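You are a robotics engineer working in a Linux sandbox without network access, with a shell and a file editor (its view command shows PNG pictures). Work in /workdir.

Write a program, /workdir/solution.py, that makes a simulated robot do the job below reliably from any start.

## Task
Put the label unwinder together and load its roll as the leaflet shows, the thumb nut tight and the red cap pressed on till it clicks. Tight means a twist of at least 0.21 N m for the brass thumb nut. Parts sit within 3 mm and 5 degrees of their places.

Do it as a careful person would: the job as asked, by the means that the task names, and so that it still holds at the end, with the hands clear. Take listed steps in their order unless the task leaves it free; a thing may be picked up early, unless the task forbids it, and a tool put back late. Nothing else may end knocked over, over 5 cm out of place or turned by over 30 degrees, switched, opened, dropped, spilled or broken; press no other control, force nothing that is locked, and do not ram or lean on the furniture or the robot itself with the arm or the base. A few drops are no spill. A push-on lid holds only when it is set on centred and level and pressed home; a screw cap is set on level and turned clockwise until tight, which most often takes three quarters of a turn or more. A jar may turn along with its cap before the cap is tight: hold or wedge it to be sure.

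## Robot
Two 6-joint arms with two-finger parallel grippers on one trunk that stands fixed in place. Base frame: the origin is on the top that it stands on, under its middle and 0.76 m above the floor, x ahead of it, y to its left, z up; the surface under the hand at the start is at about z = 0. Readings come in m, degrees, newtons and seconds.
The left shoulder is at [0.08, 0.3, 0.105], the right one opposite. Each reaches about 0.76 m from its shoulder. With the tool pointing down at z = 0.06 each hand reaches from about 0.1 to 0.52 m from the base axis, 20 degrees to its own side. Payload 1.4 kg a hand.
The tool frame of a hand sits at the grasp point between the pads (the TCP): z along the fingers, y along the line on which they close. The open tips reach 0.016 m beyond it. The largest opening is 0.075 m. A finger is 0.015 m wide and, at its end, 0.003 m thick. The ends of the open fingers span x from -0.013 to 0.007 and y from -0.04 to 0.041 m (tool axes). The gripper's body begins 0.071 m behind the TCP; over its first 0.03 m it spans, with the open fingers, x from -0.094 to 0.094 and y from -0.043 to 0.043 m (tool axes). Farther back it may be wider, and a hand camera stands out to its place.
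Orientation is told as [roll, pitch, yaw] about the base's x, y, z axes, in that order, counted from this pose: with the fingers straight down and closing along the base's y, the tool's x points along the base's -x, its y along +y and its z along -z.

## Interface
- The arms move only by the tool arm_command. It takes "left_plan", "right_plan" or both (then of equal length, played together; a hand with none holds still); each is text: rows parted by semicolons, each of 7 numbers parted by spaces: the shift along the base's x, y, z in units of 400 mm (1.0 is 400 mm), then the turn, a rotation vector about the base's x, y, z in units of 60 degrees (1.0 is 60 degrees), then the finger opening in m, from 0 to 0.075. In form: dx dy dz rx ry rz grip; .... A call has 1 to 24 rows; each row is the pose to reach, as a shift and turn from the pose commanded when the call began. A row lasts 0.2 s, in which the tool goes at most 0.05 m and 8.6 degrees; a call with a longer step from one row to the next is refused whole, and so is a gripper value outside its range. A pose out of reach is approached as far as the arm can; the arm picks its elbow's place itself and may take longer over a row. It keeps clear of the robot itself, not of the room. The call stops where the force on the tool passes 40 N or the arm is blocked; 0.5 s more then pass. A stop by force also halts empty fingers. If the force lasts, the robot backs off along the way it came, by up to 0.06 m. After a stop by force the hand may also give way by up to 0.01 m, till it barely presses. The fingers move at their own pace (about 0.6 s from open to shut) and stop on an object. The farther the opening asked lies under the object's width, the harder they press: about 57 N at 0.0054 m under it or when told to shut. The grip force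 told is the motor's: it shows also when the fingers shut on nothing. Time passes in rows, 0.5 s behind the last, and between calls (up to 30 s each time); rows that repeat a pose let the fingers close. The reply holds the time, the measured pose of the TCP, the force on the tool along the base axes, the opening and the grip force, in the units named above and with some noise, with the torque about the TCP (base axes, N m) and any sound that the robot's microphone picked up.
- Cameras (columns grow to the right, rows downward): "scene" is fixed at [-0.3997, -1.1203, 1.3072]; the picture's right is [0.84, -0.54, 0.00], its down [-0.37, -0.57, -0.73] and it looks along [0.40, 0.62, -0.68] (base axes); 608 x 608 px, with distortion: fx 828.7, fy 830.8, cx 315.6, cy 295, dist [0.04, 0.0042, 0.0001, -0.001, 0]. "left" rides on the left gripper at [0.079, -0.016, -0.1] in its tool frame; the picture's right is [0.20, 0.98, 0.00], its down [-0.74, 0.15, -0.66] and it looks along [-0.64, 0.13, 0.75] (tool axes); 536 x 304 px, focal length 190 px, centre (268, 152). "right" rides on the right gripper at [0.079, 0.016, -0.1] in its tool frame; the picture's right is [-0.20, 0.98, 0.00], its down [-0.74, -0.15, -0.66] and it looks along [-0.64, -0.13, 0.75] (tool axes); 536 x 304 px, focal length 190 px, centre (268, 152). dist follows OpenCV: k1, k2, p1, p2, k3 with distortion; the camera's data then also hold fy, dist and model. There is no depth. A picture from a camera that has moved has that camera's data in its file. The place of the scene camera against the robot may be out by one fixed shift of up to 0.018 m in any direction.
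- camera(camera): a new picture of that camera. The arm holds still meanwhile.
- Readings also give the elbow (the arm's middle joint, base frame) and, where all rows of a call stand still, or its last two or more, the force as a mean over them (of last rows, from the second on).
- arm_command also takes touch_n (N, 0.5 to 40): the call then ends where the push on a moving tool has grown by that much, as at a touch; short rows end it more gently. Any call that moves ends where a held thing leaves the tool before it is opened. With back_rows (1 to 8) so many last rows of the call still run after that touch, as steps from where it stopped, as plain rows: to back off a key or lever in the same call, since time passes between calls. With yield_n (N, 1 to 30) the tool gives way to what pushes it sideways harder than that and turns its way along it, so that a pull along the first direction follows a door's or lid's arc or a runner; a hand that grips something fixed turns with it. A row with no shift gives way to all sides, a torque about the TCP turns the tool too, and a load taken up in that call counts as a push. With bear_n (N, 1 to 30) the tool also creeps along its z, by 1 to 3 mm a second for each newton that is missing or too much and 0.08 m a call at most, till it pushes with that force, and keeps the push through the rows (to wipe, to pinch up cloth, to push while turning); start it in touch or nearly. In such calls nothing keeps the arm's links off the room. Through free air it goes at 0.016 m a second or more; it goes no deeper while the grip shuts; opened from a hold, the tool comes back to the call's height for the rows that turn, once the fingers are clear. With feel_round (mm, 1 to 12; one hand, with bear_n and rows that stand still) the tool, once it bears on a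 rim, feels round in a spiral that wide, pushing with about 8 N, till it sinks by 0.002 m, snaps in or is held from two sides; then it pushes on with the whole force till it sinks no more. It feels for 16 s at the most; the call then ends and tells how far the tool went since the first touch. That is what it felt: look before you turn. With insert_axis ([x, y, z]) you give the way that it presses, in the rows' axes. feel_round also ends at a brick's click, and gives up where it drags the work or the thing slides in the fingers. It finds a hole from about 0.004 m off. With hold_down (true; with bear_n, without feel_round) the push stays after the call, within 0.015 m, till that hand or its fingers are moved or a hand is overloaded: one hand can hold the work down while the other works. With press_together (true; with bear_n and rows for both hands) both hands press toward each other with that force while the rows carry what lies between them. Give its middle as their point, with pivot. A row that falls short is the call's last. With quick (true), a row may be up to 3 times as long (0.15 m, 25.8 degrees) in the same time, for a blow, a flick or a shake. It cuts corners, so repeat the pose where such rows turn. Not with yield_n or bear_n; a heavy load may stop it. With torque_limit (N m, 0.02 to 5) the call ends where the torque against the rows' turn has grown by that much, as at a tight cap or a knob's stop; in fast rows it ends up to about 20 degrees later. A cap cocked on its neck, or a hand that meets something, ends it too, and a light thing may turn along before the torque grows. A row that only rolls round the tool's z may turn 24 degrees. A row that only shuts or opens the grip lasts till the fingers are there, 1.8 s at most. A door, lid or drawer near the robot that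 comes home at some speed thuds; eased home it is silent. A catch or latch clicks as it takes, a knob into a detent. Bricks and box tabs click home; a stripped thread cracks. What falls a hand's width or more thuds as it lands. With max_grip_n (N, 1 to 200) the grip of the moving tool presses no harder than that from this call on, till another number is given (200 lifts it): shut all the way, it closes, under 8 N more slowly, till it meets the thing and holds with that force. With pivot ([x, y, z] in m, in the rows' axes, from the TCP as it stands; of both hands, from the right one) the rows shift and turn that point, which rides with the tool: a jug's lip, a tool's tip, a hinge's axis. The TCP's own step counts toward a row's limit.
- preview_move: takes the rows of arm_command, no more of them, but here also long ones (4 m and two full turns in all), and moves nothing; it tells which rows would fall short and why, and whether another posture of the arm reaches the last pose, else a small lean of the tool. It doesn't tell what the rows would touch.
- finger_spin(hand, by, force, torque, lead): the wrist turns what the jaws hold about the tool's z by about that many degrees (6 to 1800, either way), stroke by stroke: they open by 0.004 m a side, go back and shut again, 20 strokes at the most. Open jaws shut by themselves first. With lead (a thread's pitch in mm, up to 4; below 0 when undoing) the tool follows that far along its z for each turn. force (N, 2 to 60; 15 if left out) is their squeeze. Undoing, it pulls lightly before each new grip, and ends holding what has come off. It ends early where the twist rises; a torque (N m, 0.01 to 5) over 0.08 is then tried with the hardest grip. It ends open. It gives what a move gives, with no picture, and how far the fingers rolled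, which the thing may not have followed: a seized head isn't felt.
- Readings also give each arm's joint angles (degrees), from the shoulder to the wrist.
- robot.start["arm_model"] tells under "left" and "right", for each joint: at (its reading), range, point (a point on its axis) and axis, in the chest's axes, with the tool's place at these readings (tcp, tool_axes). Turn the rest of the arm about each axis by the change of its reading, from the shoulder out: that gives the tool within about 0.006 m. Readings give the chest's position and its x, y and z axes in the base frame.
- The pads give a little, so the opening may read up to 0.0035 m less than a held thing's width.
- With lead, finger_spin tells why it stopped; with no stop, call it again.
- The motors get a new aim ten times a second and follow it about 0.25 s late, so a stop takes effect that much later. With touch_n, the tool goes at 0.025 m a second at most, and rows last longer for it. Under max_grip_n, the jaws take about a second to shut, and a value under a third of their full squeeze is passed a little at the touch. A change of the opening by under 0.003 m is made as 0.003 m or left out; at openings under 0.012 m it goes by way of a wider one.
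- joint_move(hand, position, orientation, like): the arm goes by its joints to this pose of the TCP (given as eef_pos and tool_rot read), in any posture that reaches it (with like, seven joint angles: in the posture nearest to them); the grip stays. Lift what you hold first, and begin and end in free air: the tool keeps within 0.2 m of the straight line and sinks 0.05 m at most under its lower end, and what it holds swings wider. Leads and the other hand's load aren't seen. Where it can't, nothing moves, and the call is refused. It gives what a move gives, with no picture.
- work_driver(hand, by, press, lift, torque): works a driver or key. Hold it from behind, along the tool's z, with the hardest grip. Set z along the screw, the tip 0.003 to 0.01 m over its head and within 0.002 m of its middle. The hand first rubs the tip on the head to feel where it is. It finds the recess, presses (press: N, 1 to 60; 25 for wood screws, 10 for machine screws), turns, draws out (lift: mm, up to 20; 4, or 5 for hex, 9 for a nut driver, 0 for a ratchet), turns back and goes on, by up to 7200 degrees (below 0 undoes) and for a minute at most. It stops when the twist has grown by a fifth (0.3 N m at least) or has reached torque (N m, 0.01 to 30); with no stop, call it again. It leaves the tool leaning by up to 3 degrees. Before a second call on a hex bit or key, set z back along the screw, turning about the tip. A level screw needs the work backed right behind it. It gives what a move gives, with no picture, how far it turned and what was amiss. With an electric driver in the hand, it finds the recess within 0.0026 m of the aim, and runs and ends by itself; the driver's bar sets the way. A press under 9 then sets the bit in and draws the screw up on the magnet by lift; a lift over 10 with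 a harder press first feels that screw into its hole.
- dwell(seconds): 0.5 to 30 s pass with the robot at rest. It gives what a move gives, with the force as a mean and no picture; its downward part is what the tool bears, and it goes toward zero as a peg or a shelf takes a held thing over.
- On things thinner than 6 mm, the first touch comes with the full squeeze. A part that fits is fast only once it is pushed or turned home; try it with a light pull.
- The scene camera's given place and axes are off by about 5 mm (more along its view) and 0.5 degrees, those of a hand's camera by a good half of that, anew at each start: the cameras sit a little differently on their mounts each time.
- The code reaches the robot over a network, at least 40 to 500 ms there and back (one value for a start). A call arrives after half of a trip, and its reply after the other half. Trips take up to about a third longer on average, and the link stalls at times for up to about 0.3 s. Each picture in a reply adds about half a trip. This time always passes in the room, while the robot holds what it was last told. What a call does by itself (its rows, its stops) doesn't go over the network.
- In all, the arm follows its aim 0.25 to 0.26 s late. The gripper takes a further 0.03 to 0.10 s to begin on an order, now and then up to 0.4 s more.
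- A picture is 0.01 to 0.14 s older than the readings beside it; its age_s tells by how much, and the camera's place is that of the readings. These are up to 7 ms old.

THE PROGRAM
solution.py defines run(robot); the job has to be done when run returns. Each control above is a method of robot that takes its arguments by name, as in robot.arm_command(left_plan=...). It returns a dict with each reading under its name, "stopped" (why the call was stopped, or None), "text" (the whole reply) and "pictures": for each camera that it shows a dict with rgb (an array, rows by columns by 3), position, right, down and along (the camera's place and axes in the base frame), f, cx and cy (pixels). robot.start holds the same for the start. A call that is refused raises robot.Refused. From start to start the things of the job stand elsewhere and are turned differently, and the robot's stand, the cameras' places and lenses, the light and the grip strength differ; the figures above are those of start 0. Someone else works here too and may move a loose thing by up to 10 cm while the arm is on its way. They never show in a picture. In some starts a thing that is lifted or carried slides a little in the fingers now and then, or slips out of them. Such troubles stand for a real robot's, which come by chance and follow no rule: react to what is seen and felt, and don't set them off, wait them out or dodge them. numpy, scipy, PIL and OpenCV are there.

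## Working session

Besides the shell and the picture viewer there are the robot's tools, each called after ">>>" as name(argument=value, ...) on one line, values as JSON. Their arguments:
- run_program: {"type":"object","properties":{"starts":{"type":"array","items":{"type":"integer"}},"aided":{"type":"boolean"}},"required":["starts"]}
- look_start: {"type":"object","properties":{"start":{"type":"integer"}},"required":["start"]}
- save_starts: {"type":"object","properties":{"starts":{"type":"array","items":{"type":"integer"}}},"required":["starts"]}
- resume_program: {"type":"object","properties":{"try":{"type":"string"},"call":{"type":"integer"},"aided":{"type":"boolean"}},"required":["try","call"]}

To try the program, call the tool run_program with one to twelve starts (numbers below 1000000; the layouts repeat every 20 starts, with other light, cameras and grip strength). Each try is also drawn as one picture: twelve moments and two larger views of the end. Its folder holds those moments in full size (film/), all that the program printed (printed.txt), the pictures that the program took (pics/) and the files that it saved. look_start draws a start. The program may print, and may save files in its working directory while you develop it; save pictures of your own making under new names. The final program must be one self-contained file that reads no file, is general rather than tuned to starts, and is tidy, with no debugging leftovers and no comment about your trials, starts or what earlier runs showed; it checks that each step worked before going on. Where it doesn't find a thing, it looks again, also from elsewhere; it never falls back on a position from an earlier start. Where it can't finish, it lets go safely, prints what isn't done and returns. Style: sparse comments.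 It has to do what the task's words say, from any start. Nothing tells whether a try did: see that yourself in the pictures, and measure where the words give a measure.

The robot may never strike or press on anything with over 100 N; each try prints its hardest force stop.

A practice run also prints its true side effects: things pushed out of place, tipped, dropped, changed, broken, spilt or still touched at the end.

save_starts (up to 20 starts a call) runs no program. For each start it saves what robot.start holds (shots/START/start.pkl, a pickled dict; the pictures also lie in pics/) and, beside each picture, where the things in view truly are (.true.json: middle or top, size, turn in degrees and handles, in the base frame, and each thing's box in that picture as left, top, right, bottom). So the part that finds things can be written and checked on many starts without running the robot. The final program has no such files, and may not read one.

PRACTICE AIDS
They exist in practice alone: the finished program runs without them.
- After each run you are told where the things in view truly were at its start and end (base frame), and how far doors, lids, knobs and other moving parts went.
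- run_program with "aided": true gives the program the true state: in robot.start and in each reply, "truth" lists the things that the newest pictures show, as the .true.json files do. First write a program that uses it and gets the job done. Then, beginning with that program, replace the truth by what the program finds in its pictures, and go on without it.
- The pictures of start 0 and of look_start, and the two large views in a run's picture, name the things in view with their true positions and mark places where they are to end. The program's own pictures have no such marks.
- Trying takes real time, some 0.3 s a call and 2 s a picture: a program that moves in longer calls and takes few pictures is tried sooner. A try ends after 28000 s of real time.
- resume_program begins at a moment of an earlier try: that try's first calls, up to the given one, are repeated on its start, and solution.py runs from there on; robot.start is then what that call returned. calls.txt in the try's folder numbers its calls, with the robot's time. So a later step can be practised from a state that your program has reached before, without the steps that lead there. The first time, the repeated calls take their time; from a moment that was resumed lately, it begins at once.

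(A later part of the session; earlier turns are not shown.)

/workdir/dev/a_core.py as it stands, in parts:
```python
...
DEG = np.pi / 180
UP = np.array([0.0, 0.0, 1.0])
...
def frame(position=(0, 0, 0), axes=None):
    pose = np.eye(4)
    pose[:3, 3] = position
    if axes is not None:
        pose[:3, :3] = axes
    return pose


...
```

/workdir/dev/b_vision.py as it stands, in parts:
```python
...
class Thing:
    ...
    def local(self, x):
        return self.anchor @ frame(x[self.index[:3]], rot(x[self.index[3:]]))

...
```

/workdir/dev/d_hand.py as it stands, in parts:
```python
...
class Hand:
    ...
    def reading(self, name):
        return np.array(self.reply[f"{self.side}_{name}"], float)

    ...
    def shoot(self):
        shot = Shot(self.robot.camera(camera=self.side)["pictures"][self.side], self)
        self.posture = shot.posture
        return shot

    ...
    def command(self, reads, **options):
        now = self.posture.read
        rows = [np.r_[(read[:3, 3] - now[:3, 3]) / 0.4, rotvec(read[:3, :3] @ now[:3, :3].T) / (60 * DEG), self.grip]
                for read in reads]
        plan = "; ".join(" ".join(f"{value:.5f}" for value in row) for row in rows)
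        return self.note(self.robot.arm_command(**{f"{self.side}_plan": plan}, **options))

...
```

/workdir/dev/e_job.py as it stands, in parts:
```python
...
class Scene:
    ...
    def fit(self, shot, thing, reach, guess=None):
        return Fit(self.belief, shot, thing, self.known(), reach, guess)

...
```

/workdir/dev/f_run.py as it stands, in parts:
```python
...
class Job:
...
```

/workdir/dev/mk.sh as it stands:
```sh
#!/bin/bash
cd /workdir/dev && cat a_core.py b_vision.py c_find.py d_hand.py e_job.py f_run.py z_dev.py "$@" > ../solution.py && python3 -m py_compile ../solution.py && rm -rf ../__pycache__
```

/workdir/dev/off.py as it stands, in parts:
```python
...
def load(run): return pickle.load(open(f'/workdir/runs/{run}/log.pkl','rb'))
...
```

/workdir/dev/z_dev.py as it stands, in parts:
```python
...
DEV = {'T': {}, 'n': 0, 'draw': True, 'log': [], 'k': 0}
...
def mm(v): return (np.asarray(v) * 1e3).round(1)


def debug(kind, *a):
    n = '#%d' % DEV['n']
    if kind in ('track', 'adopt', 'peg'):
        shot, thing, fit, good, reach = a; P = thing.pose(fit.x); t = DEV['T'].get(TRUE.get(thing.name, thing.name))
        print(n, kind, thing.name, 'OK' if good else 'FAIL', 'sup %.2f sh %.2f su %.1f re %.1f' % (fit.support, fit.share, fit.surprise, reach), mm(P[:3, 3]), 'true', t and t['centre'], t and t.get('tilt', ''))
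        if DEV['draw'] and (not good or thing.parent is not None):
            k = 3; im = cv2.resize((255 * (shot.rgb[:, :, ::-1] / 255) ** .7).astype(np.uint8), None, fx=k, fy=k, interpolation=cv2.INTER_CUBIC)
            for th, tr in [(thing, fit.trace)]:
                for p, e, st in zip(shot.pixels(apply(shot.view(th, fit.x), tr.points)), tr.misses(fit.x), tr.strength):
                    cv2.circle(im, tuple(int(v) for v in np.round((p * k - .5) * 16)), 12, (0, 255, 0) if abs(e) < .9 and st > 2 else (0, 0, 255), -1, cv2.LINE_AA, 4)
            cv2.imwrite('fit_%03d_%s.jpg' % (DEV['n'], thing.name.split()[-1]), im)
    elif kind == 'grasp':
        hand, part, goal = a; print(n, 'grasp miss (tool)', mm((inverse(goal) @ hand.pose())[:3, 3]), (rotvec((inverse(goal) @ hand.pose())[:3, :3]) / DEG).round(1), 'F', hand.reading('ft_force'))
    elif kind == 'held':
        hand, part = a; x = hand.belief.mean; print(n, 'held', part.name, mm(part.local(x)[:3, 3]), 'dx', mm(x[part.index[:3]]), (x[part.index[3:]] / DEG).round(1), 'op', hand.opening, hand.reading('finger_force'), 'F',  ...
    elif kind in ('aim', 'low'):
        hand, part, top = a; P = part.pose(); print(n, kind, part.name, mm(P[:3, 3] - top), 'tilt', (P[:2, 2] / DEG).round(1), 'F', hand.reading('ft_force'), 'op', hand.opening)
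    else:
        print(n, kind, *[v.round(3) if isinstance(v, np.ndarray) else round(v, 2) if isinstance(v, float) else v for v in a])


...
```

View /workdir/runs/014_start12/film.png

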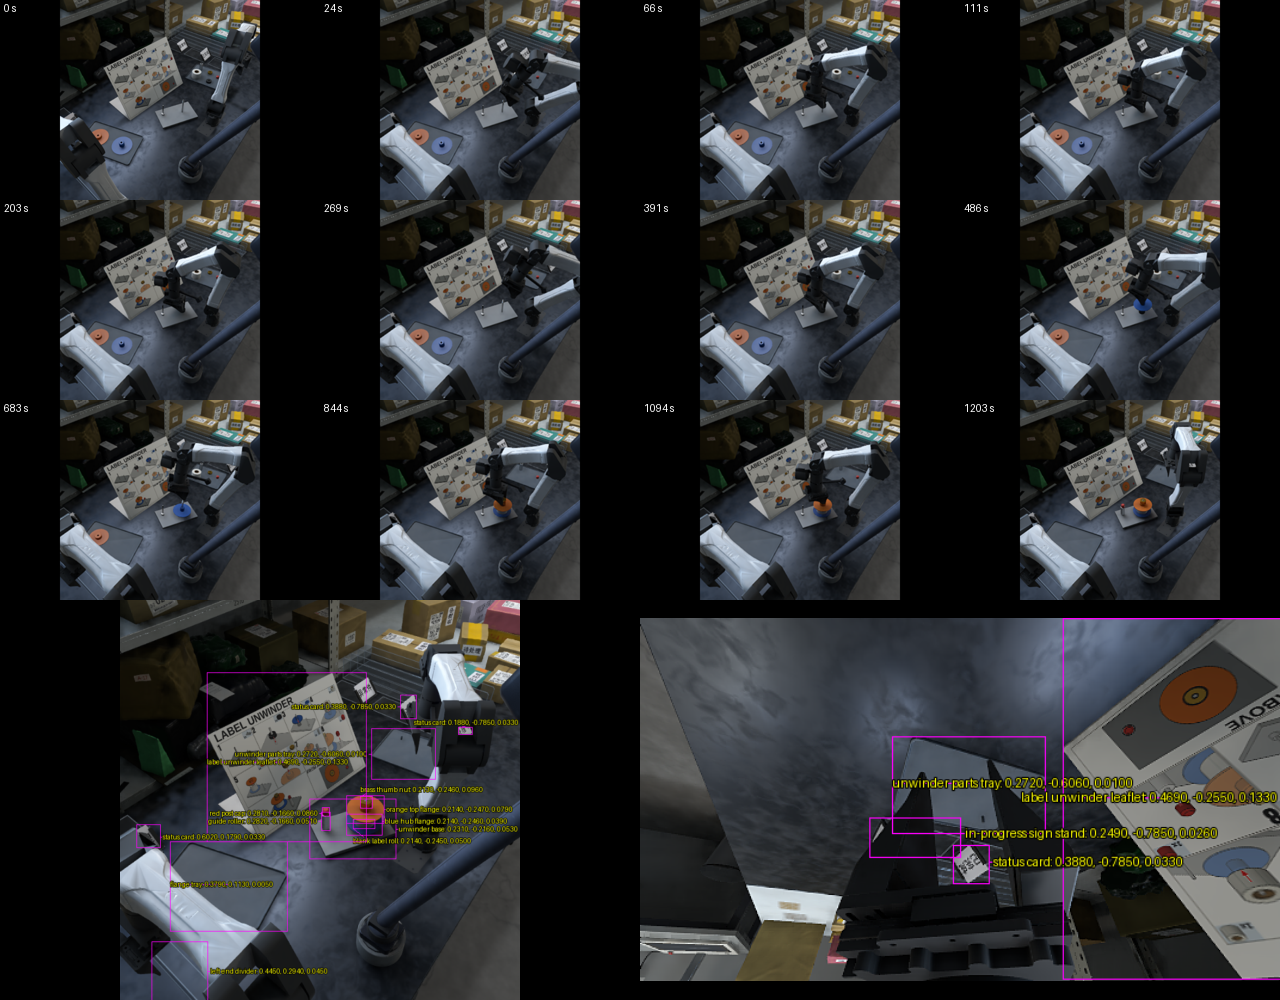

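```bash
cd /workdir && awk '/^#24 /,/^#88 /' runs/014_start1/printed.txt | grep -E "collar|STOP|grasp|Setb" | grep -v cand | cut -c1-190; echo; awk '/^#382 /,/^#453 /' runs/014_start1/printed.txt | grep -E "roller|STOP|grasp|Setb|FAIL" | grep -v cand | cut -c1-190
```

```text
#24 track brake collar OK sup 0.90 sh 1.00 su 2.9 re 2.5 [ 280.  -287.9    5.7] true [0.288, -0.288, 0.01] 0
#24 plan brake collar ('right', 0)
#26 track brake collar OK sup 0.92 sh 1.00 su 0.6 re 2.5 [ 280.  -288.2    5.5] true [0.288, -0.288, 0.01] 0
#28 track brake collar OK sup 0.90 sh 1.00 su 3.9 re 2.5 [ 280.  -288.2    5.4] true [0.288, -0.288, 0.01] 0
#30 track brake collar OK sup 0.82 sh 1.00 su 1.1 re 2.5 [ 280.  -288.2    5.2] true [0.288, -0.288, 0.01] 0
#30 grasp miss (tool) [-0.6 -0.7 -0.2] [0.  0.  0.1] F [0.1 0.3 1.1]
#31 arm_command {'max_grip_n': 30} t 48.8 F [0.1, 0.2, -0.4] M [-0.03, 0.0, 0.03] op 0.0325 26.0 STOP None []
#32 track brake collar OK sup 0.82 sh 0.97 su 2.0 re 0.0 [ 281.2 -289.1    4.1] true [0.288, -0.289, 0.01] 0
#32 held brake collar [-2.4 -0.4 17.9] dx [ 1.1 -0.4 -0.8] [ 0.6 -0.6  0. ] op 0.0325 26.0 F [ 0.1  0.2 -0.4]
#34 track brake collar OK sup 0.74 sh 0.96 su 1.4 re 0.0 [ 280.4 -289.4   61. ] true [0.287, -0.289, 0.067] 0
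#34 held brake collar [-2.7 -0.5 18.2] dx [ 1.5 -0.5 -1.1] [ 0.4 -0.3  0. ] op 0.0325 26.2 F [-0.6 -0.5 -1. ]
#35 arm_command {} t 56.0 F [0.7, 1.0, 1.4] M [-0.01, 0.05, 0.04] op 0.0 0.0 STOP stopped in row 16 (right hand): the held thing left the tool; the commanded pose is now the measured one ['h
Setback: the brake collar slipped out of the fingers.
#38 adopt brake collar OK sup 0.97 sh 1.00 su 1.4 re 3.0 [220.8 -50.7   7.5] true [0.224, -0.056, 0.02] 0
#40 track brake collar OK sup 0.96 sh 1.00 su 2.3 re 2.5 [218.9 -52.7  11.4] true [0.224, -0.056, 0.02] 0
#40 plan brake collar ('right', 0)
#42 track brake collar OK sup 0.95 sh 1.00 su 1.7 re 2.5 [218.4 -54.   13.9] true [0.224, -0.056, 0.02] 0
#44 track brake collar OK sup 0.90 sh 1.00 su 1.0 re 2.5 [218.2 -54.   13.9] true [0.224, -0.056, 0.02] 0
#46 track brake collar OK sup 0.85 sh 1.00 su 1.1 re 2.5 [218.3 -54.   14. ] true [0.224, -0.056, 0.02] 0
#46 grasp miss (tool) [-1.1  1.   0.1] [ 0.1 -0.   0.4] F [-0.1  0.2  0.8]
#47 arm_command {'max_grip_n': 30} t 72.6 F [0.9, -1.2, 0.0] M [0.0, 0.0, 0.04] op 0.0328 26.1 STOP None []
#48 track brake collar OK sup 0.83 sh 0.98 su 1.4 re 0.0 [218.  -53.8  13.8] true [0.224, -0.055, 0.02] 0
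#48 held brake collar [-1.5 -0.5 16.9] dx [-0.3 -0.5 -0. ] [-0.2  0.4  0. ] op 0.0328 26.1 F [ 0.9 -1.2  0. ]
#50 track brake collar OK sup 0.77 sh 0.98 su 1.2 re 0.0 [217.7 -55.   70.3] true [0.224, -0.056, 0.077] 0
#50 held brake collar [-1.8 -0.6 17.2] dx [ 0.1 -0.6 -0.3] [-0.5  0.5  0. ] op 0.0328 26.3 F [-1.  -0.2 -0.3]
#51 arm_command {} t 77.0 F [1.5, 1.5, 0.1] M [-0.02, 0.02, -0.05] op 0.0179 0.1 STOP stopped in row 5 (right hand): the held thing left the tool; the commanded pose is now the measured one 
Setback: the brake collar slipped out of the fingers.
#55 adopt brake collar OK sup 0.95 sh 1.00 su 1.6 re 3.0 [220.7 -49.3   8. ] true [0.224, -0.054, 0.02] 0
#57 track brake collar OK sup 0.96 sh 1.00 su 2.9 re 2.5 [218.8 -52.4  13. ] true [0.224, -0.054, 0.02] 0
#57 plan brake collar ('right', 0)
#59 track brake collar OK sup 0.96 sh 1.00 su 1.4 re 2.5 [218.2 -52.9  14. ] true [0.224, -0.054, 0.02] 0
#61 track brake collar OK sup 0.81 sh 1.00 su 0.6 re 2.5 [218.2 -52.9  14. ] true [0.224, -0.054, 0.02] 0
#63 track brake collar OK sup 0.81 sh 1.00 su 0.6 re 2.5 [218.1 -52.9  14.1] true [0.224, -0.054, 0.02] 0
#63 grasp miss (tool) [-1.  -0.3 -0.5] [-0.2  0.   0.1] F [-0.5  0.2 -0.1]
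#64 arm_command {'max_grip_n': 30} t 95.7 F [1.2, 0.3, 0.1] M [-0.04, 0.0, 0.0] op 0.033 25.2 STOP None []
#65 track brake collar OK sup 0.85 sh 1.00 su 1.2 re 0.0 [217.7 -54.5  13.5] true [0.223, -0.056, 0.02] 0
#65 held brake collar [-0.6 -0.5 18. ] dx [-0.  -0.5 -0.5] [0.1 0.3 0. ] op 0.033 25.2 F [1.2 0.3 0.1]
#67 track brake collar OK sup 0.79 sh 0.99 su 1.0 re 0.0 [217.5 -55.2  69.5] true [0.223, -0.056, 0.076] 1
#67 held brake collar [-0.8 -0.5 18.1] dx [ 0.2 -0.5 -0.7] [0.2 0.6 0. ] op 0.033 26.1 F [ 0.  -1.3 -2.4]
#68 arm_command {} t 101.6 F [2.2, 0.3, 0.6] M [0.0, 0.0, -0.02] op 0.013 0.0 STOP stopped in row 11 (right hand): the held thing left the tool; the commanded pose is now the measured one ['
Setback: the brake collar slipped out of the fingers.
#71 adopt brake collar OK sup 0.96 sh 1.00 su 1.4 re 3.0 [226.4 -44.8   7.5] true [0.229, -0.05, 0.02] 0
#73 track brake collar OK sup 0.97 sh 1.00 su 2.7 re 2.5 [224.1 -47.9  12.5] true [0.229, -0.05, 0.02] 0
#73 plan brake collar ('right', 10)
#75 track brake collar OK sup 0.97 sh 1.00 su 1.0 re 2.5 [223.9 -48.2  12.8] true [0.229, -0.05, 0.02] 0
#77 track brake collar OK sup 0.90 sh 1.00 su 1.3 re 2.5 [223.3 -48.4  13.4] true [0.229, -0.05, 0.02] 0
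#79 track brake collar OK sup 0.92 sh 1.00 su 1.5 re 2.5 [223.  -48.4  13.7] true [0.229, -0.05, 0.02] 0
#79 grasp miss (tool) [-0.2 -0.1  0.5] [0.1 0.2 0. ] F [-1.   0.6  0.5]
#80 arm_command {'max_grip_n': 30} t 116.8 F [-1.0, 3.4, 0.1] M [-0.29, -0.13, 0.16] op 0.0325 27.2 STOP None []
#81 track brake collar OK sup 0.91 sh 0.97 su 1.5 re 0.0 [220.9 -45.5  13.2] true [0.225, -0.047, 0.02] 0
#81 held brake collar [-1.  -0.5 16.9] dx [ 1.  -0.5 -0.3] [-0.1  0.4  0. ] op 0.0325 27.2 F [-1.   3.4  0.1]
#83 track brake collar OK sup 0.88 sh 0.98 su 0.9 re 0.0 [222.9 -46.9  70.1] true [0.228, -0.049, 0.076] 1
#83 held brake collar [-1.1 -0.5 17.1] dx [ 1.2 -0.5 -0.5] [-0.3  0.6  0. ] op 0.0325 26.6 F [-0.2 -0.8 -1. ]
#87 track brake collar OK sup 0.85 sh 0.90 su 1.3 re 99.0 [236.6  12.8 129.4] true [0.242, 0.01, 0.135] 0
#87 aim brake collar [-1.9  0.1 22.4] tilt [-0.4 -0.4] F [-0.5 -1.5 -1. ] op 0.0315
#89 track brake collar OK sup 0.80 sh 0.90 su 1.1 re 0.0 [237.5  12.8 120.9] true [0.244, 0.011, 0.126] 0
#89 aim brake collar [-1.   0.  13.9] tilt [-0.1 -0.4] F [-0.7  0.5  0.6] op 0.0315
#91 track brake collar OK sup 0.79 sh 0.89 su 0.7 re 0.0 [238.4  12.6 114.4] true [0.245, 0.011, 0.12] 1
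#91 aim brake collar [-0.2 -0.1  7.4] tilt [ 0.1 -0. ] F [-0.9 -2.4 -2.6] op 0.0315
#102 track brake collar OK sup 0.76 sh 0.73 su 0.8 re 0.0 [239.5  11.9  22. ] true [0.245, 0.01, 0.028] 1
#102 low brake collar [ 0.9 -0.8 -0. ] tilt [0.7 0.1] F [-1.2  0.3  0.1] op 0.0315
#105 peg brake collar OK sup 0.95 sh 0.80 su 1.0 re 2.0 [238.4  12.3  14.2] true [0.244, 0.01, 0.02] 0
#105 height brake collar 14.16
#145 grasp miss (tool) [0.1 0.1 0. ] [ 0.   0.1 -0.2] F [0.5 0.8 1.6]
#146 arm_command {'max_grip_n': 30} t 210.2 F [0.0, 0.0, 0.3] M [-0.02, -0.01, 0.0] op 0.0234 26.5 STOP None []
#177 grasp miss (tool) [-0.8  0.5 -0.3] [-0.  -0.1 -0.2] F [0.4 0.7 1. ]
#178 arm_command {'max_grip_n': 30} t 256.1 F [0.8, -0.4, 0.1] M [0.02, -0.01, -0.01] op 0.0569 27.7 STOP None []
#210 grasp miss (tool) [-0.9  0.7  0.6] [-0.  -0.1 -0.3] F [-0.2 -0.9  1.4]
#211 arm_command {'max_grip_n': 30} t 298.5 F [0.2, 0.7, 0.0] M [0.04, 0.02, -0.01] op 0.0307 25.9 STOP None []
#238 grasp miss (tool) [ 0.3  0.2 -0. ] [ 0.1  0.4 -0.1] F [0.4 0.2 1.7]
#239 arm_command {'max_grip_n': 30} t 337.0 F [-0.2, 0.1, 0.0] M [-0.03, 0.06, 0.0] op 0.0281 26.7 STOP None []
#264 arm_command {'max_grip_n': 25} t 371.3 F [-0.1, 0.0, 0.2] M [-0.01, 0.0, 0.02] op 0.0283 20.8 STOP None []
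#265 arm_command {'torque_limit': 0.15} t 377.4 F [3.6, 3.6, 1.8] M [-0.15, 0.13, 0.04] op 0.0283 21.3 STOP None []
#266 dwell {'seconds': 1.0} t 379.1 F [1.5, 1.7, 0.8] M [-0.11, 0.07, 0.03] op 0.0283 21.5 STOP None []
#271 arm_command {'max_grip_n': 25} t 390.1 F [0.1, 0.4, 0.9] M [0.04, 0.0, 0.04] op 0.0283 21.3 STOP None []
#272 arm_command {'torque_limit': 0.15} t 396.1 F [0.9, 0.8, 0.4] M [-0.08, 0.08, 0.05] op 0.0283 21.5 STOP None []
#273 dwell {'seconds': 1.0} t 397.8 F [-0.1, 0.9, 0.1] M [-0.04, 0.0, 0.04] op 0.0283 21.3 STOP None []
#278 arm_command {'max_grip_n': 25} t 408.7 F [-0.5, 0.9, 1.1] M [0.01, -0.07, -0.04] op 0.0283 21.3 STOP None []
#279 arm_command {'torque_limit': 0.15} t 416.6 F [0.6, 0.0, 0.6] M [0.19, -0.08, 0.04] op 0.0283 21.3 STOP None []
#280 dwell {'seconds': 1.0} t 418.4 F [0.6, 0.2, 1.0] M [0.1, -0.06, 0.03] op 0.0283 21.9 STOP None []
#285 arm_command {'max_grip_n': 25} t 429.5 F [0.2, -0.1, 0.3] M [0.0, 0.0, -0.01] op 0.0283 21.5 STOP None []
#286 arm_command {'torque_limit': 0.15} t 436.2 F [2.4, 1.4, 0.9] M [-0.14, 0.09, 0.09] op 0.0283 21.8 STOP None []
#287 dwell {'seconds': 1.0} t 438.0 F [1.2, 0.8, 0.0] M [-0.11, 0.04, 0.04] op 0.0283 21.2 STOP None []
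#292 arm_command {'max_grip_n': 25} t 449.2 F [-0.6, -0.8, 0.7] M [-0.1, -0.03, 0.0] op 0.0283 21.9 STOP None []
#293 arm_command {'torque_limit': 0.15} t 455.9 F [1.8, 0.9, 1.8] M [-0.02, 0.05, 0.04] op 0.0283 20.9 STOP None []
#294 dwell {'seconds': 1.0} t 457.7 F [0.7, 1.1, 0.7] M [-0.03, -0.01, 0.02] op 0.0283 21.4 STOP None []
#299 arm_command {'max_grip_n': 25} t 468.7 F [0.4, 1.2, 0.6] M [-0.07, 0.03, 0.0] op 0.0283 21.7 STOP None []
#300 arm_command {'torque_limit': 0.15} t 476.2 F [-1.8, -1.5, 0.1] M [0.19, -0.07, 0.03] op 0.0283 20.5 STOP None []
#301 dwell {'seconds': 1.0} t 478.0 F [-0.5, 0.7, 0.7] M [0.09, -0.03, -0.01] op 0.0283 20.7 STOP None []
#306 arm_command {'max_grip_n': 25} t 489.1 F [-0.1, 0.5, -0.1] M [0.11, -0.02, -0.02] op 0.0281 21.0 STOP None []
#307 arm_command {'torque_limit': 0.15} t 496.6 F [1.8, 0.8, 1.6] M [0.03, 0.02, 0.07] op 0.0281 20.1 STOP None []
#308 dwell {'seconds': 1.0} t 498.4 F [1.3, -0.2, 0.7] M [0.11, -0.02, 0.04] op 0.0281 20.6 STOP None []
#313 arm_command {'max_grip_n': 25} t 509.4 F [1.6, 0.6, 0.0] M [-0.19, 0.05, -0.04] op 0.0281 21.4 STOP None []
#314 arm_command {'torque_limit': 0.15} t 516.6 F [-0.4, 0.8, -0.4] M [-0.07, -0.04, 0.01] op 0.0278 21.6 STOP None []
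#315 dwell {'seconds': 1.0} t 518.3 F [-0.1, 1.0, -0.1] M [-0.16, -0.03, 0.0] op 0.0278 21.3 STOP None []
#320 arm_command {'max_grip_n': 25} t 529.3 F [-0.8, 0.2, 0.1] M [-0.01, -0.01, -0.02] op 0.0278 22.3 STOP None []
#321 arm_command {'torque_limit': 0.15} t 537.0 F [3.7, 3.7, 2.2] M [-0.26, 0.11, 0.02] op 0.0278 22.0 STOP None []
#322 dwell {'seconds': 1.0} t 538.7 F [1.0, 1.9, -0.1] M [-0.21, 0.08, 0.02] op 0.0278 22.2 STOP None []
#327 arm_command {'max_grip_n': 25} t 549.7 F [0.6, 0.4, 1.4] M [-0.09, 0.06, 0.02] op 0.0278 22.2 STOP None []
#328 arm_command {'torque_limit': 0.15} t 557.3 F [2.1, -1.0, 0.2] M [-0.1, 0.03, 0.02] op 0.0278 22.4 STOP None []
#329 dwell {'seconds': 1.0} t 559.0 F [1.1, 0.3, 1.5] M [-0.07, 0.04, 0.02] op 0.0278 22.5 STOP None []
#334 arm_command {'max_grip_n': 25} t 570.0 F [1.7, 0.1, 0.6] M [0.01, 0.07, 0.02] op 0.0278 21.8 STOP None []
#335 arm_command {'torque_limit': 0.15} t 575.6 F [1.0, 1.7, 1.5] M [-0.06, 0.04, 0.02] op 0.0278 22.5 STOP None []
#336 dwell {'seconds': 1.0} t 577.4 F [0.5, 1.5, 1.3] M [-0.18, 0.08, 0.04] op 0.0278 21.9 STOP None []
#341 arm_command {'max_grip_n': 25} t 588.3 F [0.5, 1.0, 1.1] M [-0.07, 0.08, 0.02] op 0.0278 22.0 STOP None []
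#342 arm_command {'torque_limit': 0.15} t 595.9 F [1.1, 3.3, 0.7] M [-0.12, 0.13, 0.09] op 0.0278 21.6 STOP None []
#343 dwell {'seconds': 1.0} t 597.6 F [0.4, 1.4, 1.1] M [-0.01, 0.0, 0.0] op 0.0278 21.6 STOP None []
#348 arm_command {'max_grip_n': 25} t 608.8 F [-0.5, -0.1, -0.2] M [-0.03, 0.03, 0.03] op 0.0278 21.3 STOP None []
#349 arm_command {'torque_limit': 0.15} t 610.6 F [1.2, 2.1, 2.0] M [-0.11, 0.09, -0.08] op 0.0278 21.6 STOP stopped in row 4 (right hand): the torque grew by the amount asked; the commanded
#355 arm_command {'max_grip_n': 200} t 617.7 F [-0.6, 0.2, 1.4] M [-0.05, 0.0, 0.0] op 0.0278 56.1 STOP None []
#357 dwell {'seconds': 1.0} t 620.4 F [1.2, 0.7, 0.3] M [-0.13, 0.24, 0.03] op 0.0276 56.3 STOP None []
#359 dwell {'seconds': 1.0} t 623.0 F [0.8, -0.4, -0.1] M [-0.14, 0.17, 0.08] op 0.0273 56.2 STOP None []
#361 dwell {'seconds': 1.0} t 625.7 F [0.7, 0.2, 1.0] M [-0.14, 0.07, 0.11] op 0.0273 56.0 STOP None []
#363 dwell {'seconds': 1.0} t 628.4 F [-0.3, -0.7, -0.3] M [-0.13, 0.16, 0.15] op 0.0273 56.1 STOP None []
#365 dwell {'seconds': 1.0} t 631.0 F [0.9, -0.6, 0.5] M [-0.09, 0.18, 0.22] op 0.0273 56.1 STOP None []
#367 dwell {'seconds': 1.0} t 633.7 F [0.7, 0.5, 2.4] M [0.0, 0.16, 0.21] op 0.0273 56.4 STOP None []
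#369 dwell {'seconds': 1.0} t 636.4 F [-0.7, 0.2, 2.4] M [-0.08, 0.1, 0.27] op 0.0273 55.9 STOP None []
#371 dwell {'seconds': 1.0} t 639.0 F [0.3, -1.3, 0.2] M [-0.07, 0.07, 0.34] op 0.0273 55.7 STOP None []
#373 dwell {'seconds': 1.0} t 641.7 F [0.5, 1.3, 4.0] M [-0.05, 0.03, 0.31] op 0.0273 55.6 STOP None []
#375 dwell {'seconds': 1.0} t 644.4 F [0.5, -0.8, 1.6] M [-0.05, 0.05, 0.35] op 0.0273 55.6 STOP None []
#377 dwell {'seconds': 1.0} t 647.0 F [-0.5, -1.0, -0.3] M [-0.01, -0.07, 0.37] op 0.0273 55.7 STOP None []
#390 grasp miss (tool) [ 0.1 -0.6  0.2] [-0.  -0.2  0.2] F [-0.7 -0.8  1. ]
#391 arm_command {'max_grip_n': 30} t 667.0 F [0.3, -0.1, 0.4] M [0.02, 0.03, 0.0] op 0.0208 26.7 STOP None []
#393 arm_command {} t 670.1 F [0.2, 0.0, -0.6] M [0.02, -0.01, 0.01] op 0.0 13.0 STOP stopped in row 6 (right hand): the held thing left the tool; the commanded pose is now the measured one 
Setback: the guide roller slipped out of the fingers.
#406 grasp miss (tool) [-0.  -0.3 -0.2] [ 0.   0.3 -0.2] F [-4.2  0.4 -0.7]
#407 arm_command {'max_grip_n': 30} t 687.5 F [0.6, -0.3, 0.2] M [0.02, 0.03, 0.02] op 0.0205 27.2 STOP None []
#409 arm_command {} t 690.5 F [0.1, -1.3, 1.0] M [-0.01, 0.0, 0.02] op 0.0 18.3 STOP stopped in row 6 (right hand): the held thing left the tool; the commanded pose is now the measured one [
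Setback: the guide roller slipped out of the fingers.
#422 grasp miss (tool) [-1.2  0.1 -0.4] [ 0.2 -0.3 -0.2] F [ 1.9 -0.3  1.2]
#423 arm_command {'max_grip_n': 30} t 708.2 F [-0.3, 0.9, 0.2] M [-0.03, -0.02, 0.0] op 0.0211 26.5 STOP None []
Setback: the base is not where it was.
Setback: the base is not where it was.
#464 grasp miss (tool) [-0.1  0.3  0.3] [-0.2  0.3 -0. ] F [-0.1  0.1  0.8]
#465 arm_command {'max_grip_n': 30} t 759.7 F [0.4, -0.5, 0.9] M [0.01, -0.05, -0.05] op 0.0172 26.8 STOP None []
#478 arm_command {'max_grip_n': 48} t 775.6 F [0.1, -0.2, 0.2] M [0.01, -0.01, 0.01] op 0.0169 48.2 STOP None []
#479 arm_command {'bear_n': 10, 'insert_axis': [-0.007, 0.049, -0.999]} t 778.7 F [1.5, 1.5, 9.6] M [-0.07, 0.02, -0.02] op 0.0169 48.4 STOP None []
#480 arm_command {'bear_n': 16, 'insert_axis': [-0.007, 0.049, -0.999]} t 781.9 F [0.4, 0.4, 17.1] M [-0.05, -0.02, 0.02] op 0.0169 48.3 STOP None []
#481 arm_command {'bear_n': 22, 'insert_axis': [-0.007, 0.049, -0.999]} t 785.0 F [-0.8, 0.4, 21.1] M [-0.15, -0.01, 0.01] op 0.0169 48.2 STOP None ['heard: snap']
#482 arm_command {'bear_n': 1, 'insert_axis': [-0.006, 0.049, -0.999]} t 789.8 F [-2.6, -1.4, 3.7] M [-0.11, -0.18, 0.0] op 0.0169 48.5 STOP None []

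#382 track guide roller OK sup 0.97 sh 1.00 su 0.4 re 2.5 [ 393.3 -353.2    5.5] true [0.401, -0.354, 0.029] 0
#382 plan guide roller ('right', 0)
#384 track guide roller OK sup 0.84 sh 1.00 su 1.1 re 2.5 [ 393.2 -353.1    5.5] true [0.401, -0.354, 0.029] 0
#387 track guide roller OK sup 0.76 sh 1.00 su 2.8 re 2.5 [ 393.4 -353.1    5.5] true [0.401, -0.354, 0.029] 0
#390 track guide roller OK sup 0.70 sh 1.00 su 1.2 re 2.5 [ 393.4 -353.1    5.4] true [0.401, -0.354, 0.029] 0
#390 grasp miss (tool) [ 0.1 -0.6  0.2] [-0.  -0.2  0.2] F [-0.7 -0.8  1. ]
#391 arm_command {'max_grip_n': 30} t 667.0 F [0.3, -0.1, 0.4] M [0.02, 0.03, 0.0] op 0.0208 26.7 STOP None []
#392 track guide roller OK sup 0.82 sh 0.82 su 1.3 re 99.0 [ 395.  -354.2    2.5] true [0.401, -0.354, 0.029] 0
#392 held guide roller [-3.9 -0.3 46.7] dx [ 1.5 -0.3 -3. ] [0.4 1.9 0. ] op 0.0208 26.7 F [ 0.3 -0.1  0.4]
#393 arm_command {} t 670.1 F [0.2, 0.0, -0.6] M [0.02, -0.01, 0.01] op 0.0 13.0 STOP stopped in row 6 (right hand): the held thing left the tool; the commanded pose is now the measured one 
Setback: the guide roller slipped out of the fingers.
#397 adopt guide roller OK sup 0.97 sh 1.00 su 0.4 re 3.0 [ 394.1 -353.1    4.2] true [0.401, -0.354, 0.029] 0
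#399 track guide roller OK sup 0.96 sh 1.00 su 1.3 re 2.5 [ 393.3 -352.9    5. ] true [0.401, -0.354, 0.029] 0
#399 plan guide roller ('right', 0)
#401 track guide roller OK sup 0.83 sh 1.00 su 1.5 re 2.5 [ 393.7 -353.3    4.5] true [0.401, -0.354, 0.029] 0
#404 track guide roller OK sup 0.71 sh 1.00 su 1.2 re 2.5 [ 393.9 -353.5    4.1] true [0.401, -0.354, 0.029] 0
#406 track guide roller FAIL sup 0.57 sh 1.00 su 1.1 re 2.5 [ 394.  -353.5    4.2] true [0.401, -0.354, 0.029] 0
#406 grasp miss (tool) [-0.  -0.3 -0.2] [ 0.   0.3 -0.2] F [-4.2  0.4 -0.7]
#407 arm_command {'max_grip_n': 30} t 687.5 F [0.6, -0.3, 0.2] M [0.02, 0.03, 0.02] op 0.0205 27.2 STOP None []
#408 track guide roller OK sup 0.75 sh 0.83 su 1.8 re 0.0 [ 394.  -354.     3.4] true [0.4, -0.354, 0.029] 0
#408 held guide roller [-1.2 -0.2 44.2] dx [ 0.1 -0.2 -0.6] [0. 1. 0.] op 0.0205 27.2 F [ 0.6 -0.3  0.2]
#409 arm_command {} t 690.5 F [0.1, -1.3, 1.0] M [-0.01, 0.0, 0.02] op 0.0 18.3 STOP stopped in row 6 (right hand): the held thing left the tool; the commanded pose is now the measured one [
Setback: the guide roller slipped out of the fingers.
#413 adopt guide roller OK sup 0.97 sh 1.00 su 0.3 re 3.0 [ 394.1 -353.6    4.2] true [0.4, -0.354, 0.029] 0
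#415 track guide roller OK sup 0.96 sh 1.00 su 1.4 re 2.5 [ 393.6 -353.5    4.5] true [0.4, -0.354, 0.029] 0
#415 plan guide roller ('right', 0)
#417 track guide roller OK sup 0.77 sh 1.00 su 0.4 re 2.5 [ 393.3 -353.5    5. ] true [0.4, -0.354, 0.029] 0
#420 track guide roller FAIL sup 0.58 sh 1.00 su 1.3 re 2.5 [ 393.6 -353.5    4.7] true [0.4, -0.354, 0.029] 0
#422 track guide roller FAIL sup 0.60 sh 1.00 su 1.1 re 2.5 [ 393.6 -353.5    4.6] true [0.4, -0.354, 0.029] 0
#422 grasp miss (tool) [-1.2  0.1 -0.4] [ 0.2 -0.3 -0.2] F [ 1.9 -0.3  1.2]
#423 arm_command {'max_grip_n': 30} t 708.2 F [-0.3, 0.9, 0.2] M [-0.03, -0.02, 0.0] op 0.0211 26.5 STOP None []
#424 track guide roller OK sup 0.74 sh 0.88 su 1.2 re 99.0 [ 393.9 -353.8    2.2] true [0.4, -0.354, 0.029] 0
#424 held guide roller [-1.  -0.2 48.4] dx [ 0.2 -0.2 -3.2] [0.4 2.6 0. ] op 0.0211 26.5 F [-0.3  0.9  0.2]
#426 track guide roller OK sup 0.88 sh 0.93 su 3.5 re 99.0 [ 394.1 -353.6   45. ] true [0.401, -0.355, 0.072] 1
#426 held guide roller [-2.2 -0.7 60.4] dx [  1.4  -0.7 -15.3] [-0.2  1.1  0. ] op 0.0211 27.8 F [-0.4  0.4 -1.1]
#430 track base FAIL sup 0.81 sh 0.60 su 1.4 re 2.5 [208.2  -7.6   0. ] true [0.216, -0.01, 0.053] 0
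Setback: the base is not where it was.
#434 track base FAIL sup 0.83 sh 0.61 su 1.6 re 2.5 [208.2  -7.6   0. ] true [0.216, -0.01, 0.053] 0
Setback: the base is not where it was.
#438 track guide roller OK sup 0.89 sh 0.90 su 1.4 re 0.0 [141.7 -30.8 112.2] true [0.148, -0.034, 0.14] 4
#438 aim guide roller [ 1.5 -0.3 25.2] tilt [-0.5 -0.7] F [-1.2 -2.5 -2.6] op 0.0208
#440 track guide roller OK sup 0.88 sh 0.89 su 1.0 re 0.0 [141.1 -30.  101.1] true [0.148, -0.033, 0.129] 3
#440 aim guide roller [ 0.9  0.5 14.1] tilt [-0.3 -0.3] F [0.5 0.2 0.1] op 0.0208
#442 track guide roller OK sup 0.89 sh 0.90 su 0.8 re 0.0 [141.1 -30.8  93.5] true [0.148, -0.034, 0.122] 3
#442 aim guide roller [ 1.  -0.3  6.5] tilt [-0.2 -0.1] F [-0.1  0.   0.1] op 0.0208
#444 track guide roller OK sup 0.87 sh 0.90 su 0.8 re 0.0 [140.2 -30.4  91. ] true [0.147, -0.034, 0.119] 3
#444 aim guide roller [0.1 0.1 4. ] tilt [-0.1  0.1] F [ 0.4  0.1 -0.6] op 0.0208
#452 track guide roller OK sup 0.76 sh 0.80 su 0.8 re 0.0 [142.8 -28.5  28.2] true [0.149, -0.032, 0.056] 1
#452 low guide roller [2.7 2.  0.2] tilt [-0.6 -0.2] F [0.6 3.5 0.3] op 0.0208
#455 peg guide roller OK sup 0.88 sh 0.90 su 1.4 re 2.0 [140.7 -30.5  26.9] true [0.149, -0.032, 0.051] 0
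#455 height guide roller 26.86
#464 grasp miss (tool) [-0.1  0.3  0.3] [-0.2  0.3 -0. ] F [-0.1  0.1  0.8]
#465 arm_command {'max_grip_n': 30} t 759.7 F [0.4, -0.5, 0.9] M [0.01, -0.05, -0.05] op 0.0172 26.8 STOP None []
#478 arm_command {'max_grip_n': 48} t 775.6 F [0.1, -0.2, 0.2] M [0.01, -0.01, 0.01] op 0.0169 48.2 STOP None []
#479 arm_command {'bear_n': 10, 'insert_axis': [-0.007, 0.049, -0.999]} t 778.7 F [1.5, 1.5, 9.6] M [-0.07, 0.02, -0.02] op 0.0169 48.4 STOP None []
#480 arm_command {'bear_n': 16, 'insert_axis': [-0.007, 0.049, -0.999]} t 781.9 F [0.4, 0.4, 17.1] M [-0.05, -0.02, 0.02] op 0.0169 48.3 STOP None []
#481 arm_command {'bear_n': 22, 'insert_axis': [-0.007, 0.049, -0.999]} t 785.0 F [-0.8, 0.4, 21.1] M [-0.15, -0.01, 0.01] op 0.0169 48.2 STOP None ['heard: snap']
#482 arm_command {'bear_n': 1, 'insert_axis': [-0.006, 0.049, -0.999]} t 789.8 F [-2.6, -1.4, 3.7] M [-0.11, -0.18, 0.0] op 0.0169 48.5 STOP None []
```

```bash
cd /workdir && grep -E "^#(56|97|286|341) arm" runs/014_start12/printed.txt | cut -c150-900; awk '/^#25 /,/^#58 /' runs/014_start12/printed.txt | grep -E "collar|grasp" | cut -c1-170; python3 - <<'EOF'
import pickle
L=pickle.load(open('/workdir/runs/014_start12/log.pkl','rb'))
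for i,(n,k,o) in enumerate(L):
    if n=='arm_command' and 'out of reach' in o['text']: print(i, o['right_eef_pos'], o['right_joint angles'], [l for l in o['text'].split('\n') if 'reach' in l][0][40:200]) if i<70 or 275<i<290 else None
EOF
```

```text
7 STOP None ["right hand out of reach, approached as far as the arm can: row 2 (row 2: the arm would meet the robot's body; short by 0.0 m and 0.0 degrees)", 'the right tool went since the first touch: [0.0004, 0.0005, 0.0]']
 STOP None ['the right tool went since the first touch: [0.0, 0.0, 0.0]']
8 STOP None ["right hand out of reach, approached as far as the arm can: row 1, 2 (row 1: the arm would meet the robot's body; short by 0.0 m and 0.0 degrees)"]
.5 STOP stopped in row 2 (right hand): it sank and bears again, or is held from two sides; the commanded pose is now the measured one ["right hand out of reach, approached as far as the arm can: row 1, 2 (row 1: the arm would meet the robot's body; short by 0.0 m and 0.0 degrees)", 'the right tool went since the first touch: [-0.0001, -0.0001, -0.007]']
#25 track brake collar OK sup 0.98 sh 1.00 su 2.4 re 2.5 [ 243.9 -567.9    5. ] true [0.231, -0.566, 0.01] 0
#25 plan brake collar ('right', 0)
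#27 track brake collar OK sup 0.98 sh 1.00 su 1.0 re 2.5 [ 244.1 -567.9    5.1] true [0.231, -0.566, 0.01] 0
#30 track brake collar OK sup 0.94 sh 1.00 su 4.4 re 2.5 [ 244.4 -568.1    5. ] true [0.231, -0.566, 0.01] 0
#32 track brake collar OK sup 0.85 sh 1.00 su 2.0 re 2.5 [ 244.6 -568.     4.7] true [0.231, -0.566, 0.01] 0
#32 grasp miss (tool) [-0.1 -1.3  0.4] [-0.2 -0.1  0.2] F [ 0.1 -0.2  0.1]
#34 track brake collar OK sup 0.85 sh 1.00 su 0.9 re 0.0 [ 244.1 -568.8    3.9] true [0.231, -0.566, 0.01] 0
#34 held brake collar [-2.4 -0.1 17.2] dx [ 0.8 -0.1 -0.4] [ 0.3 -0.2  0. ] op 0.0326 27.6 F [-0.1 -0.7 -0.6]
#36 track brake collar OK sup 0.81 sh 1.00 su 1.0 re 0.0 [ 245.3 -568.3   60.5] true [0.232, -0.566, 0.066] 0
#36 held brake collar [-2.6 -0.1 17.4] dx [ 0.9 -0.1 -0.6] [0.7 0.  0. ] op 0.0326 27.6 F [-0.3  0.4 -0.9]
#39 track brake collar OK sup 0.87 sh 0.90 su 0.6 re 0.0 [ 229.2 -246.3  132.1] true [0.214, -0.247, 0.138] 1
#39 aim brake collar [ 2.  -0.1 25.1] tilt [ 0.  -0.5] F [-0.8  0.   0.5] op 0.032
#41 track brake collar OK sup 0.83 sh 0.91 su 0.6 re 0.0 [ 227.8 -245.8  118.3] true [0.213, -0.247, 0.124] 1
#41 aim brake collar [ 0.7  0.4 11.3] tilt [0.4 0.1] F [-0.6 -1.6 -1.5] op 0.032
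#43 track brake collar OK sup 0.82 sh 0.91 su 0.3 re 0.0 [ 227.9 -246.1  113.3] true [0.212, -0.247, 0.119] 1
#43 aim brake collar [0.7 0.1 6.3] tilt [ 0.  -0.1] F [1.6 0.3 1.2] op 0.032
#45 track brake collar OK sup 0.81 sh 0.92 su 0.4 re 0.0 [ 227.6 -245.9  111.5] true [0.212, -0.247, 0.117] 1
#45 aim brake collar [0.5 0.3 4.5] tilt [ 0.2 -0.1] F [ 1.4 -0.1  0. ] op 0.032
#58 track brake collar OK sup 0.83 sh 0.74 su 0.7 re 0.0 [ 227.9 -245.1   26.2] true [0.212, -0.246, 0.033] 3
56 [0.2111, -0.2506, 0.0439] [20.2, -7.4, 0.0, 131.4, 60.8, 92.3, 1.2] ar as the arm can: row 2 (row 2: the arm would meet the robot's body; short by 0.0 m and 0.0 degrees)
61 [0.2105, -0.2525, 0.0434] [17.9, -10.5, 0.0, 133.4, 59.1, 90.1, -1.1] ar as the arm can: row 2 (row 2: the arm would meet the robot's body; short by 0.0 m and 0.0 degrees)
64 [0.2103, -0.2528, 0.0435] [17.8, -10.5, 0.0, 133.4, 59.2, 90.1, -1.1] ar as the arm can: row 2 (row 2: the arm would meet the robot's body; short by 0.004 m and 0.0 degrees)
65 [0.2104, -0.2528, 0.0435] [17.8, -10.5, 0.0, 133.4, 59.2, 90.1, -1.1] ar as the arm can: row 2 (row 2: the arm would meet the robot's body; short by 0.003 m and 0.0 degrees)
66 [0.2124, -0.2486, 0.0455] [21.0, -0.2, 0.0, 126.6, 65.1, 92.8, 2.2] ar as the arm can: row 1, 2 (row 1: the arm would meet the robot's body; short by 0.0 m and 0.0 degrees)
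285 [0.2117, -0.251, 0.0804] [17.3, -25.7, 0.0, 133.6, 61.2, 89.0, -1.6] ar as the arm can: row 3 (row 3: the arm would meet the robot's body; short by 0.004 m and 0.0 degrees)
286 [0.2117, -0.251, 0.0804] [17.3, -25.7, 0.0, 133.6, 61.2, 89.0, -1.6] ar as the arm can: row 1, 2 (row 1: the arm would meet the robot's body; short by 0.0 m and 0.0 degrees)
287 [0.2117, -0.251, 0.0804] [17.3, -25.7, 0.0, 133.6, 61.2, 89.0, -1.6] ar as the arm can: row 1 (row 1: the arm would meet the robot's body; short by 0.0 m and 0.0 degrees)
289 [0.212, -0.2511, 0.0793] [17.2, -25.7, 0.0, 133.8, 60.9, 89.0, -1.6] ar as the arm can: row 2 (row 2: the arm would meet the robot's body; short by 0.005 m and 0.0 degrees)
```

```bash
cd /workdir && grep -E "held (guide|brake)" runs/008_start1/printed.txt | cut -c1-140; grep -E "held guide" runs/014_start12/printed.txt | cut -c1-140; python3 - <<'EOF'
import pickle, numpy as np
L=pickle.load(open('/workdir/runs/014_start1/log.pkl','rb'))
for i in (35,51,68,86,393,409,425):
    n,k,o=L[i]; prev=[x[2] for x in L[:i] if 'right_eef_pos' in x[2]][-1]
    rows=np.array([[float(v) for v in r.split()] for r in k['right_plan'].split(';')])
    print(i,len(rows),'from',prev['right_eef_pos'],'to',o['right_eef_pos'],o['right_tool_rot'],'dt',round(o['t']-prev['t'],1),o.get('heard'),(o['stopped'] or '')[:18], 'end',(np.array(prev['right_eef_pos'])+rows[-1,:3]*.4).round(3))
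EOF
cd runs/014_start1 && python3 - <<'EOF'
import cv2,numpy as np
ims=[cv2.imread(f)[250:750,500:1100] for f in ['fit_034_collar.jpg','fit_083_collar.jpg','fit_087_collar.jpg','fit_392_roller.jpg','fit_424_roller.jpg','fit_426_roller.jpg']]
cv2.imwrite('/tmp/m.png',cv2.resize(np.vstack([np.hstack(ims[:3]),np.hstack(ims[3:])]),None,fx=.7,fy=.7,interpolation=cv2.INTER_AREA))
EOF
```

```text
#25 held brake collar [-1.9 -0.8 18.8] dx [ 0.9 -0.8 -0.7] [-0.2  0.4  0. ] op 0.0325 25.8 F [ 0.2 -0.6  0.1]
#28 held brake collar [-2.2 -0.9 19.1] dx [ 1.3 -0.9 -1. ] [-0.3  0.5  0. ] op 0.0325 26.5 F [ 0.3 -0.8 -0.2]
#171 held guide roller [-0.1 -0.8 45.4] dx [ 0.7 -0.8 -0.8] [0.4 1.1 0. ] op 0.0205 25.7 F [0.1 0.5 0.3]
#175 held guide roller [-0.3 -0.8 45.9] dx [ 0.9 -0.8 -1.2] [0.6 1.5 0. ] op 0.0205 26.7 F [-1.5  0.3 -1.6]
#634 held guide roller [ 9.2 -0.1 43.7] dx [ 0.2 -0.1 -0.2] [0.1 0.4 0. ] op 0.0204 27.9 F [-0.1 -0.3 -0.3]
#636 held guide roller [ 8.9 -0.1 44.1] dx [ 0.6 -0.1 -0.5] [0.1 0.6 0. ] op 0.0204 28.4 F [-0.4  2.1 -1.7]
35 24 from [0.285, -0.2893, 0.08] to [0.2184, -0.035, 0.1835] [0.4, -18.0, 61.0] dt 4.9 thud stopped in row 16  end [0.243 0.016 0.166]
51 13 from [0.2201, -0.0488, 0.0926] to [0.2203, -0.0487, 0.1282] [4.8, -6.0, 9.7] dt 2.1 None stopped in row 5 ( end [ 0.174 -0.083  0.18 ]
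68 13 from [0.2202, -0.0492, 0.0932] to [0.2242, -0.0506, 0.1808] [1.1, -16.6, 56.8] dt 3.6 thud stopped in row 11  end [ 0.173 -0.083  0.18 ]
86 7 from [0.1768, -0.0828, 0.1827] to [0.2384, 0.0135, 0.1565] [1.8, -12.0, 41.7] dt 2.6 None  end [0.24  0.015 0.156]
393 6 from [0.3986, -0.3555, 0.0495] to [0.3986, -0.3544, 0.1028] [-0.3, -0.8, -7.9] dt 3.1 None stopped in row 6 ( end [ 0.399 -0.355  0.11 ]
409 6 from [0.4004, -0.3569, 0.0484] to [0.4001, -0.3558, 0.1073] [-0.3, -0.8, -7.6] dt 3.0 None stopped in row 6 ( end [ 0.4   -0.357  0.108]
425 6 from [0.4006, -0.3565, 0.0512] to [0.4001, -0.3553, 0.1065] [-0.7, -0.5, 12.4] dt 2.5 None  end [ 0.4   -0.356  0.111]
```

View /tmp/m.png

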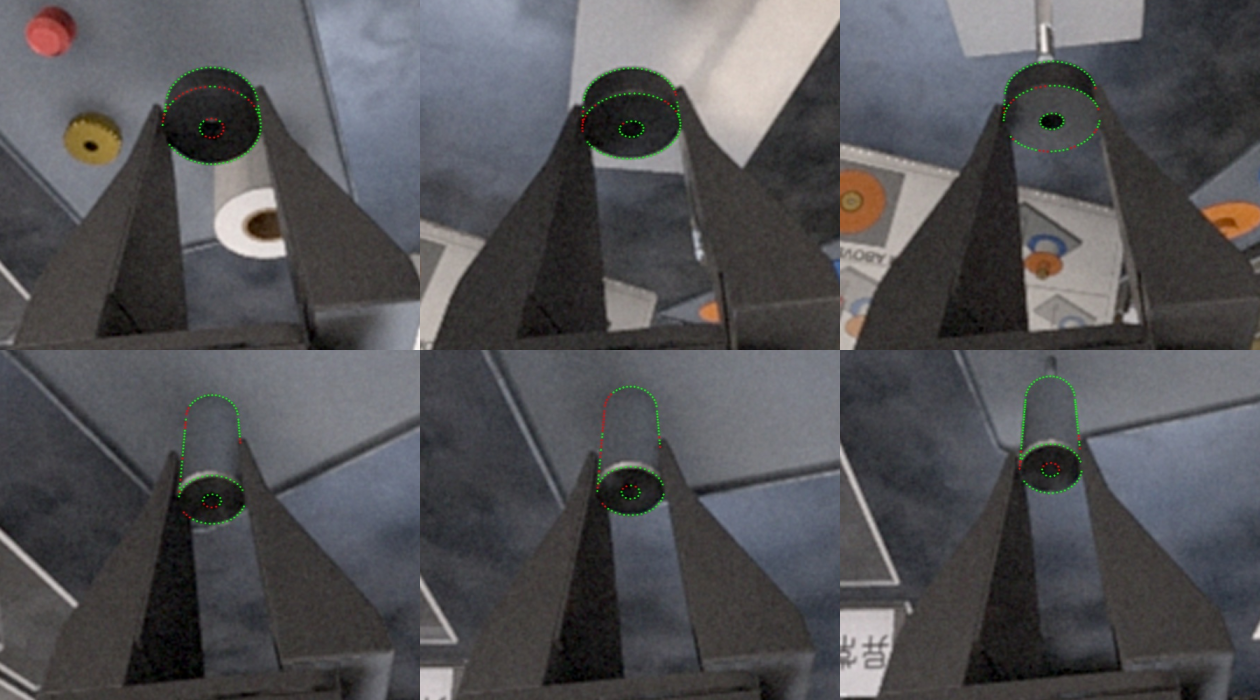

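```bash
cd /workdir/dev && python3 - <<'EOF'
def sub(path, a, b):
    s=open(path).read(); assert s.count(a)==1,(path,a,s.count(a)); open(path,'w').write(s.replace(a,b))
sub('z_dev.py',"t and t['centre'], t and t.get('tilt', ''))","t and t['centre'], t and t.get('tilt', ''), *(['inhand', mm(thing.local(fit.x)[:3, 3]), (fit.x[thing.index[3:5]] / DEG).round(1)] if isinstance(thing.parent, Hand) else []))")
EOF
cat > x7.py <<'EOF'


def experiment(robot):
    job = Job(robot); R = job.right; R.grip = 0
    for k in range(10):
        R.command([frame(UP * .004 * (i + 1)) @ R.posture.read for i in range(1)] * 3)
        R.shoot(); t = DEV['T']['guide roller']; tr = DEV['T'].get('unwinder parts tray')
        print(k, R.reading('eef_pos'), 'F', R.reading('ft_force'), 'M', R.reading('wrist_torque'), R.opening, t['centre'], t['tilt'], tr and (tr['centre'], tr['tilt']))
EOF
./mk.sh x7.py
```

```text
(no output)
```

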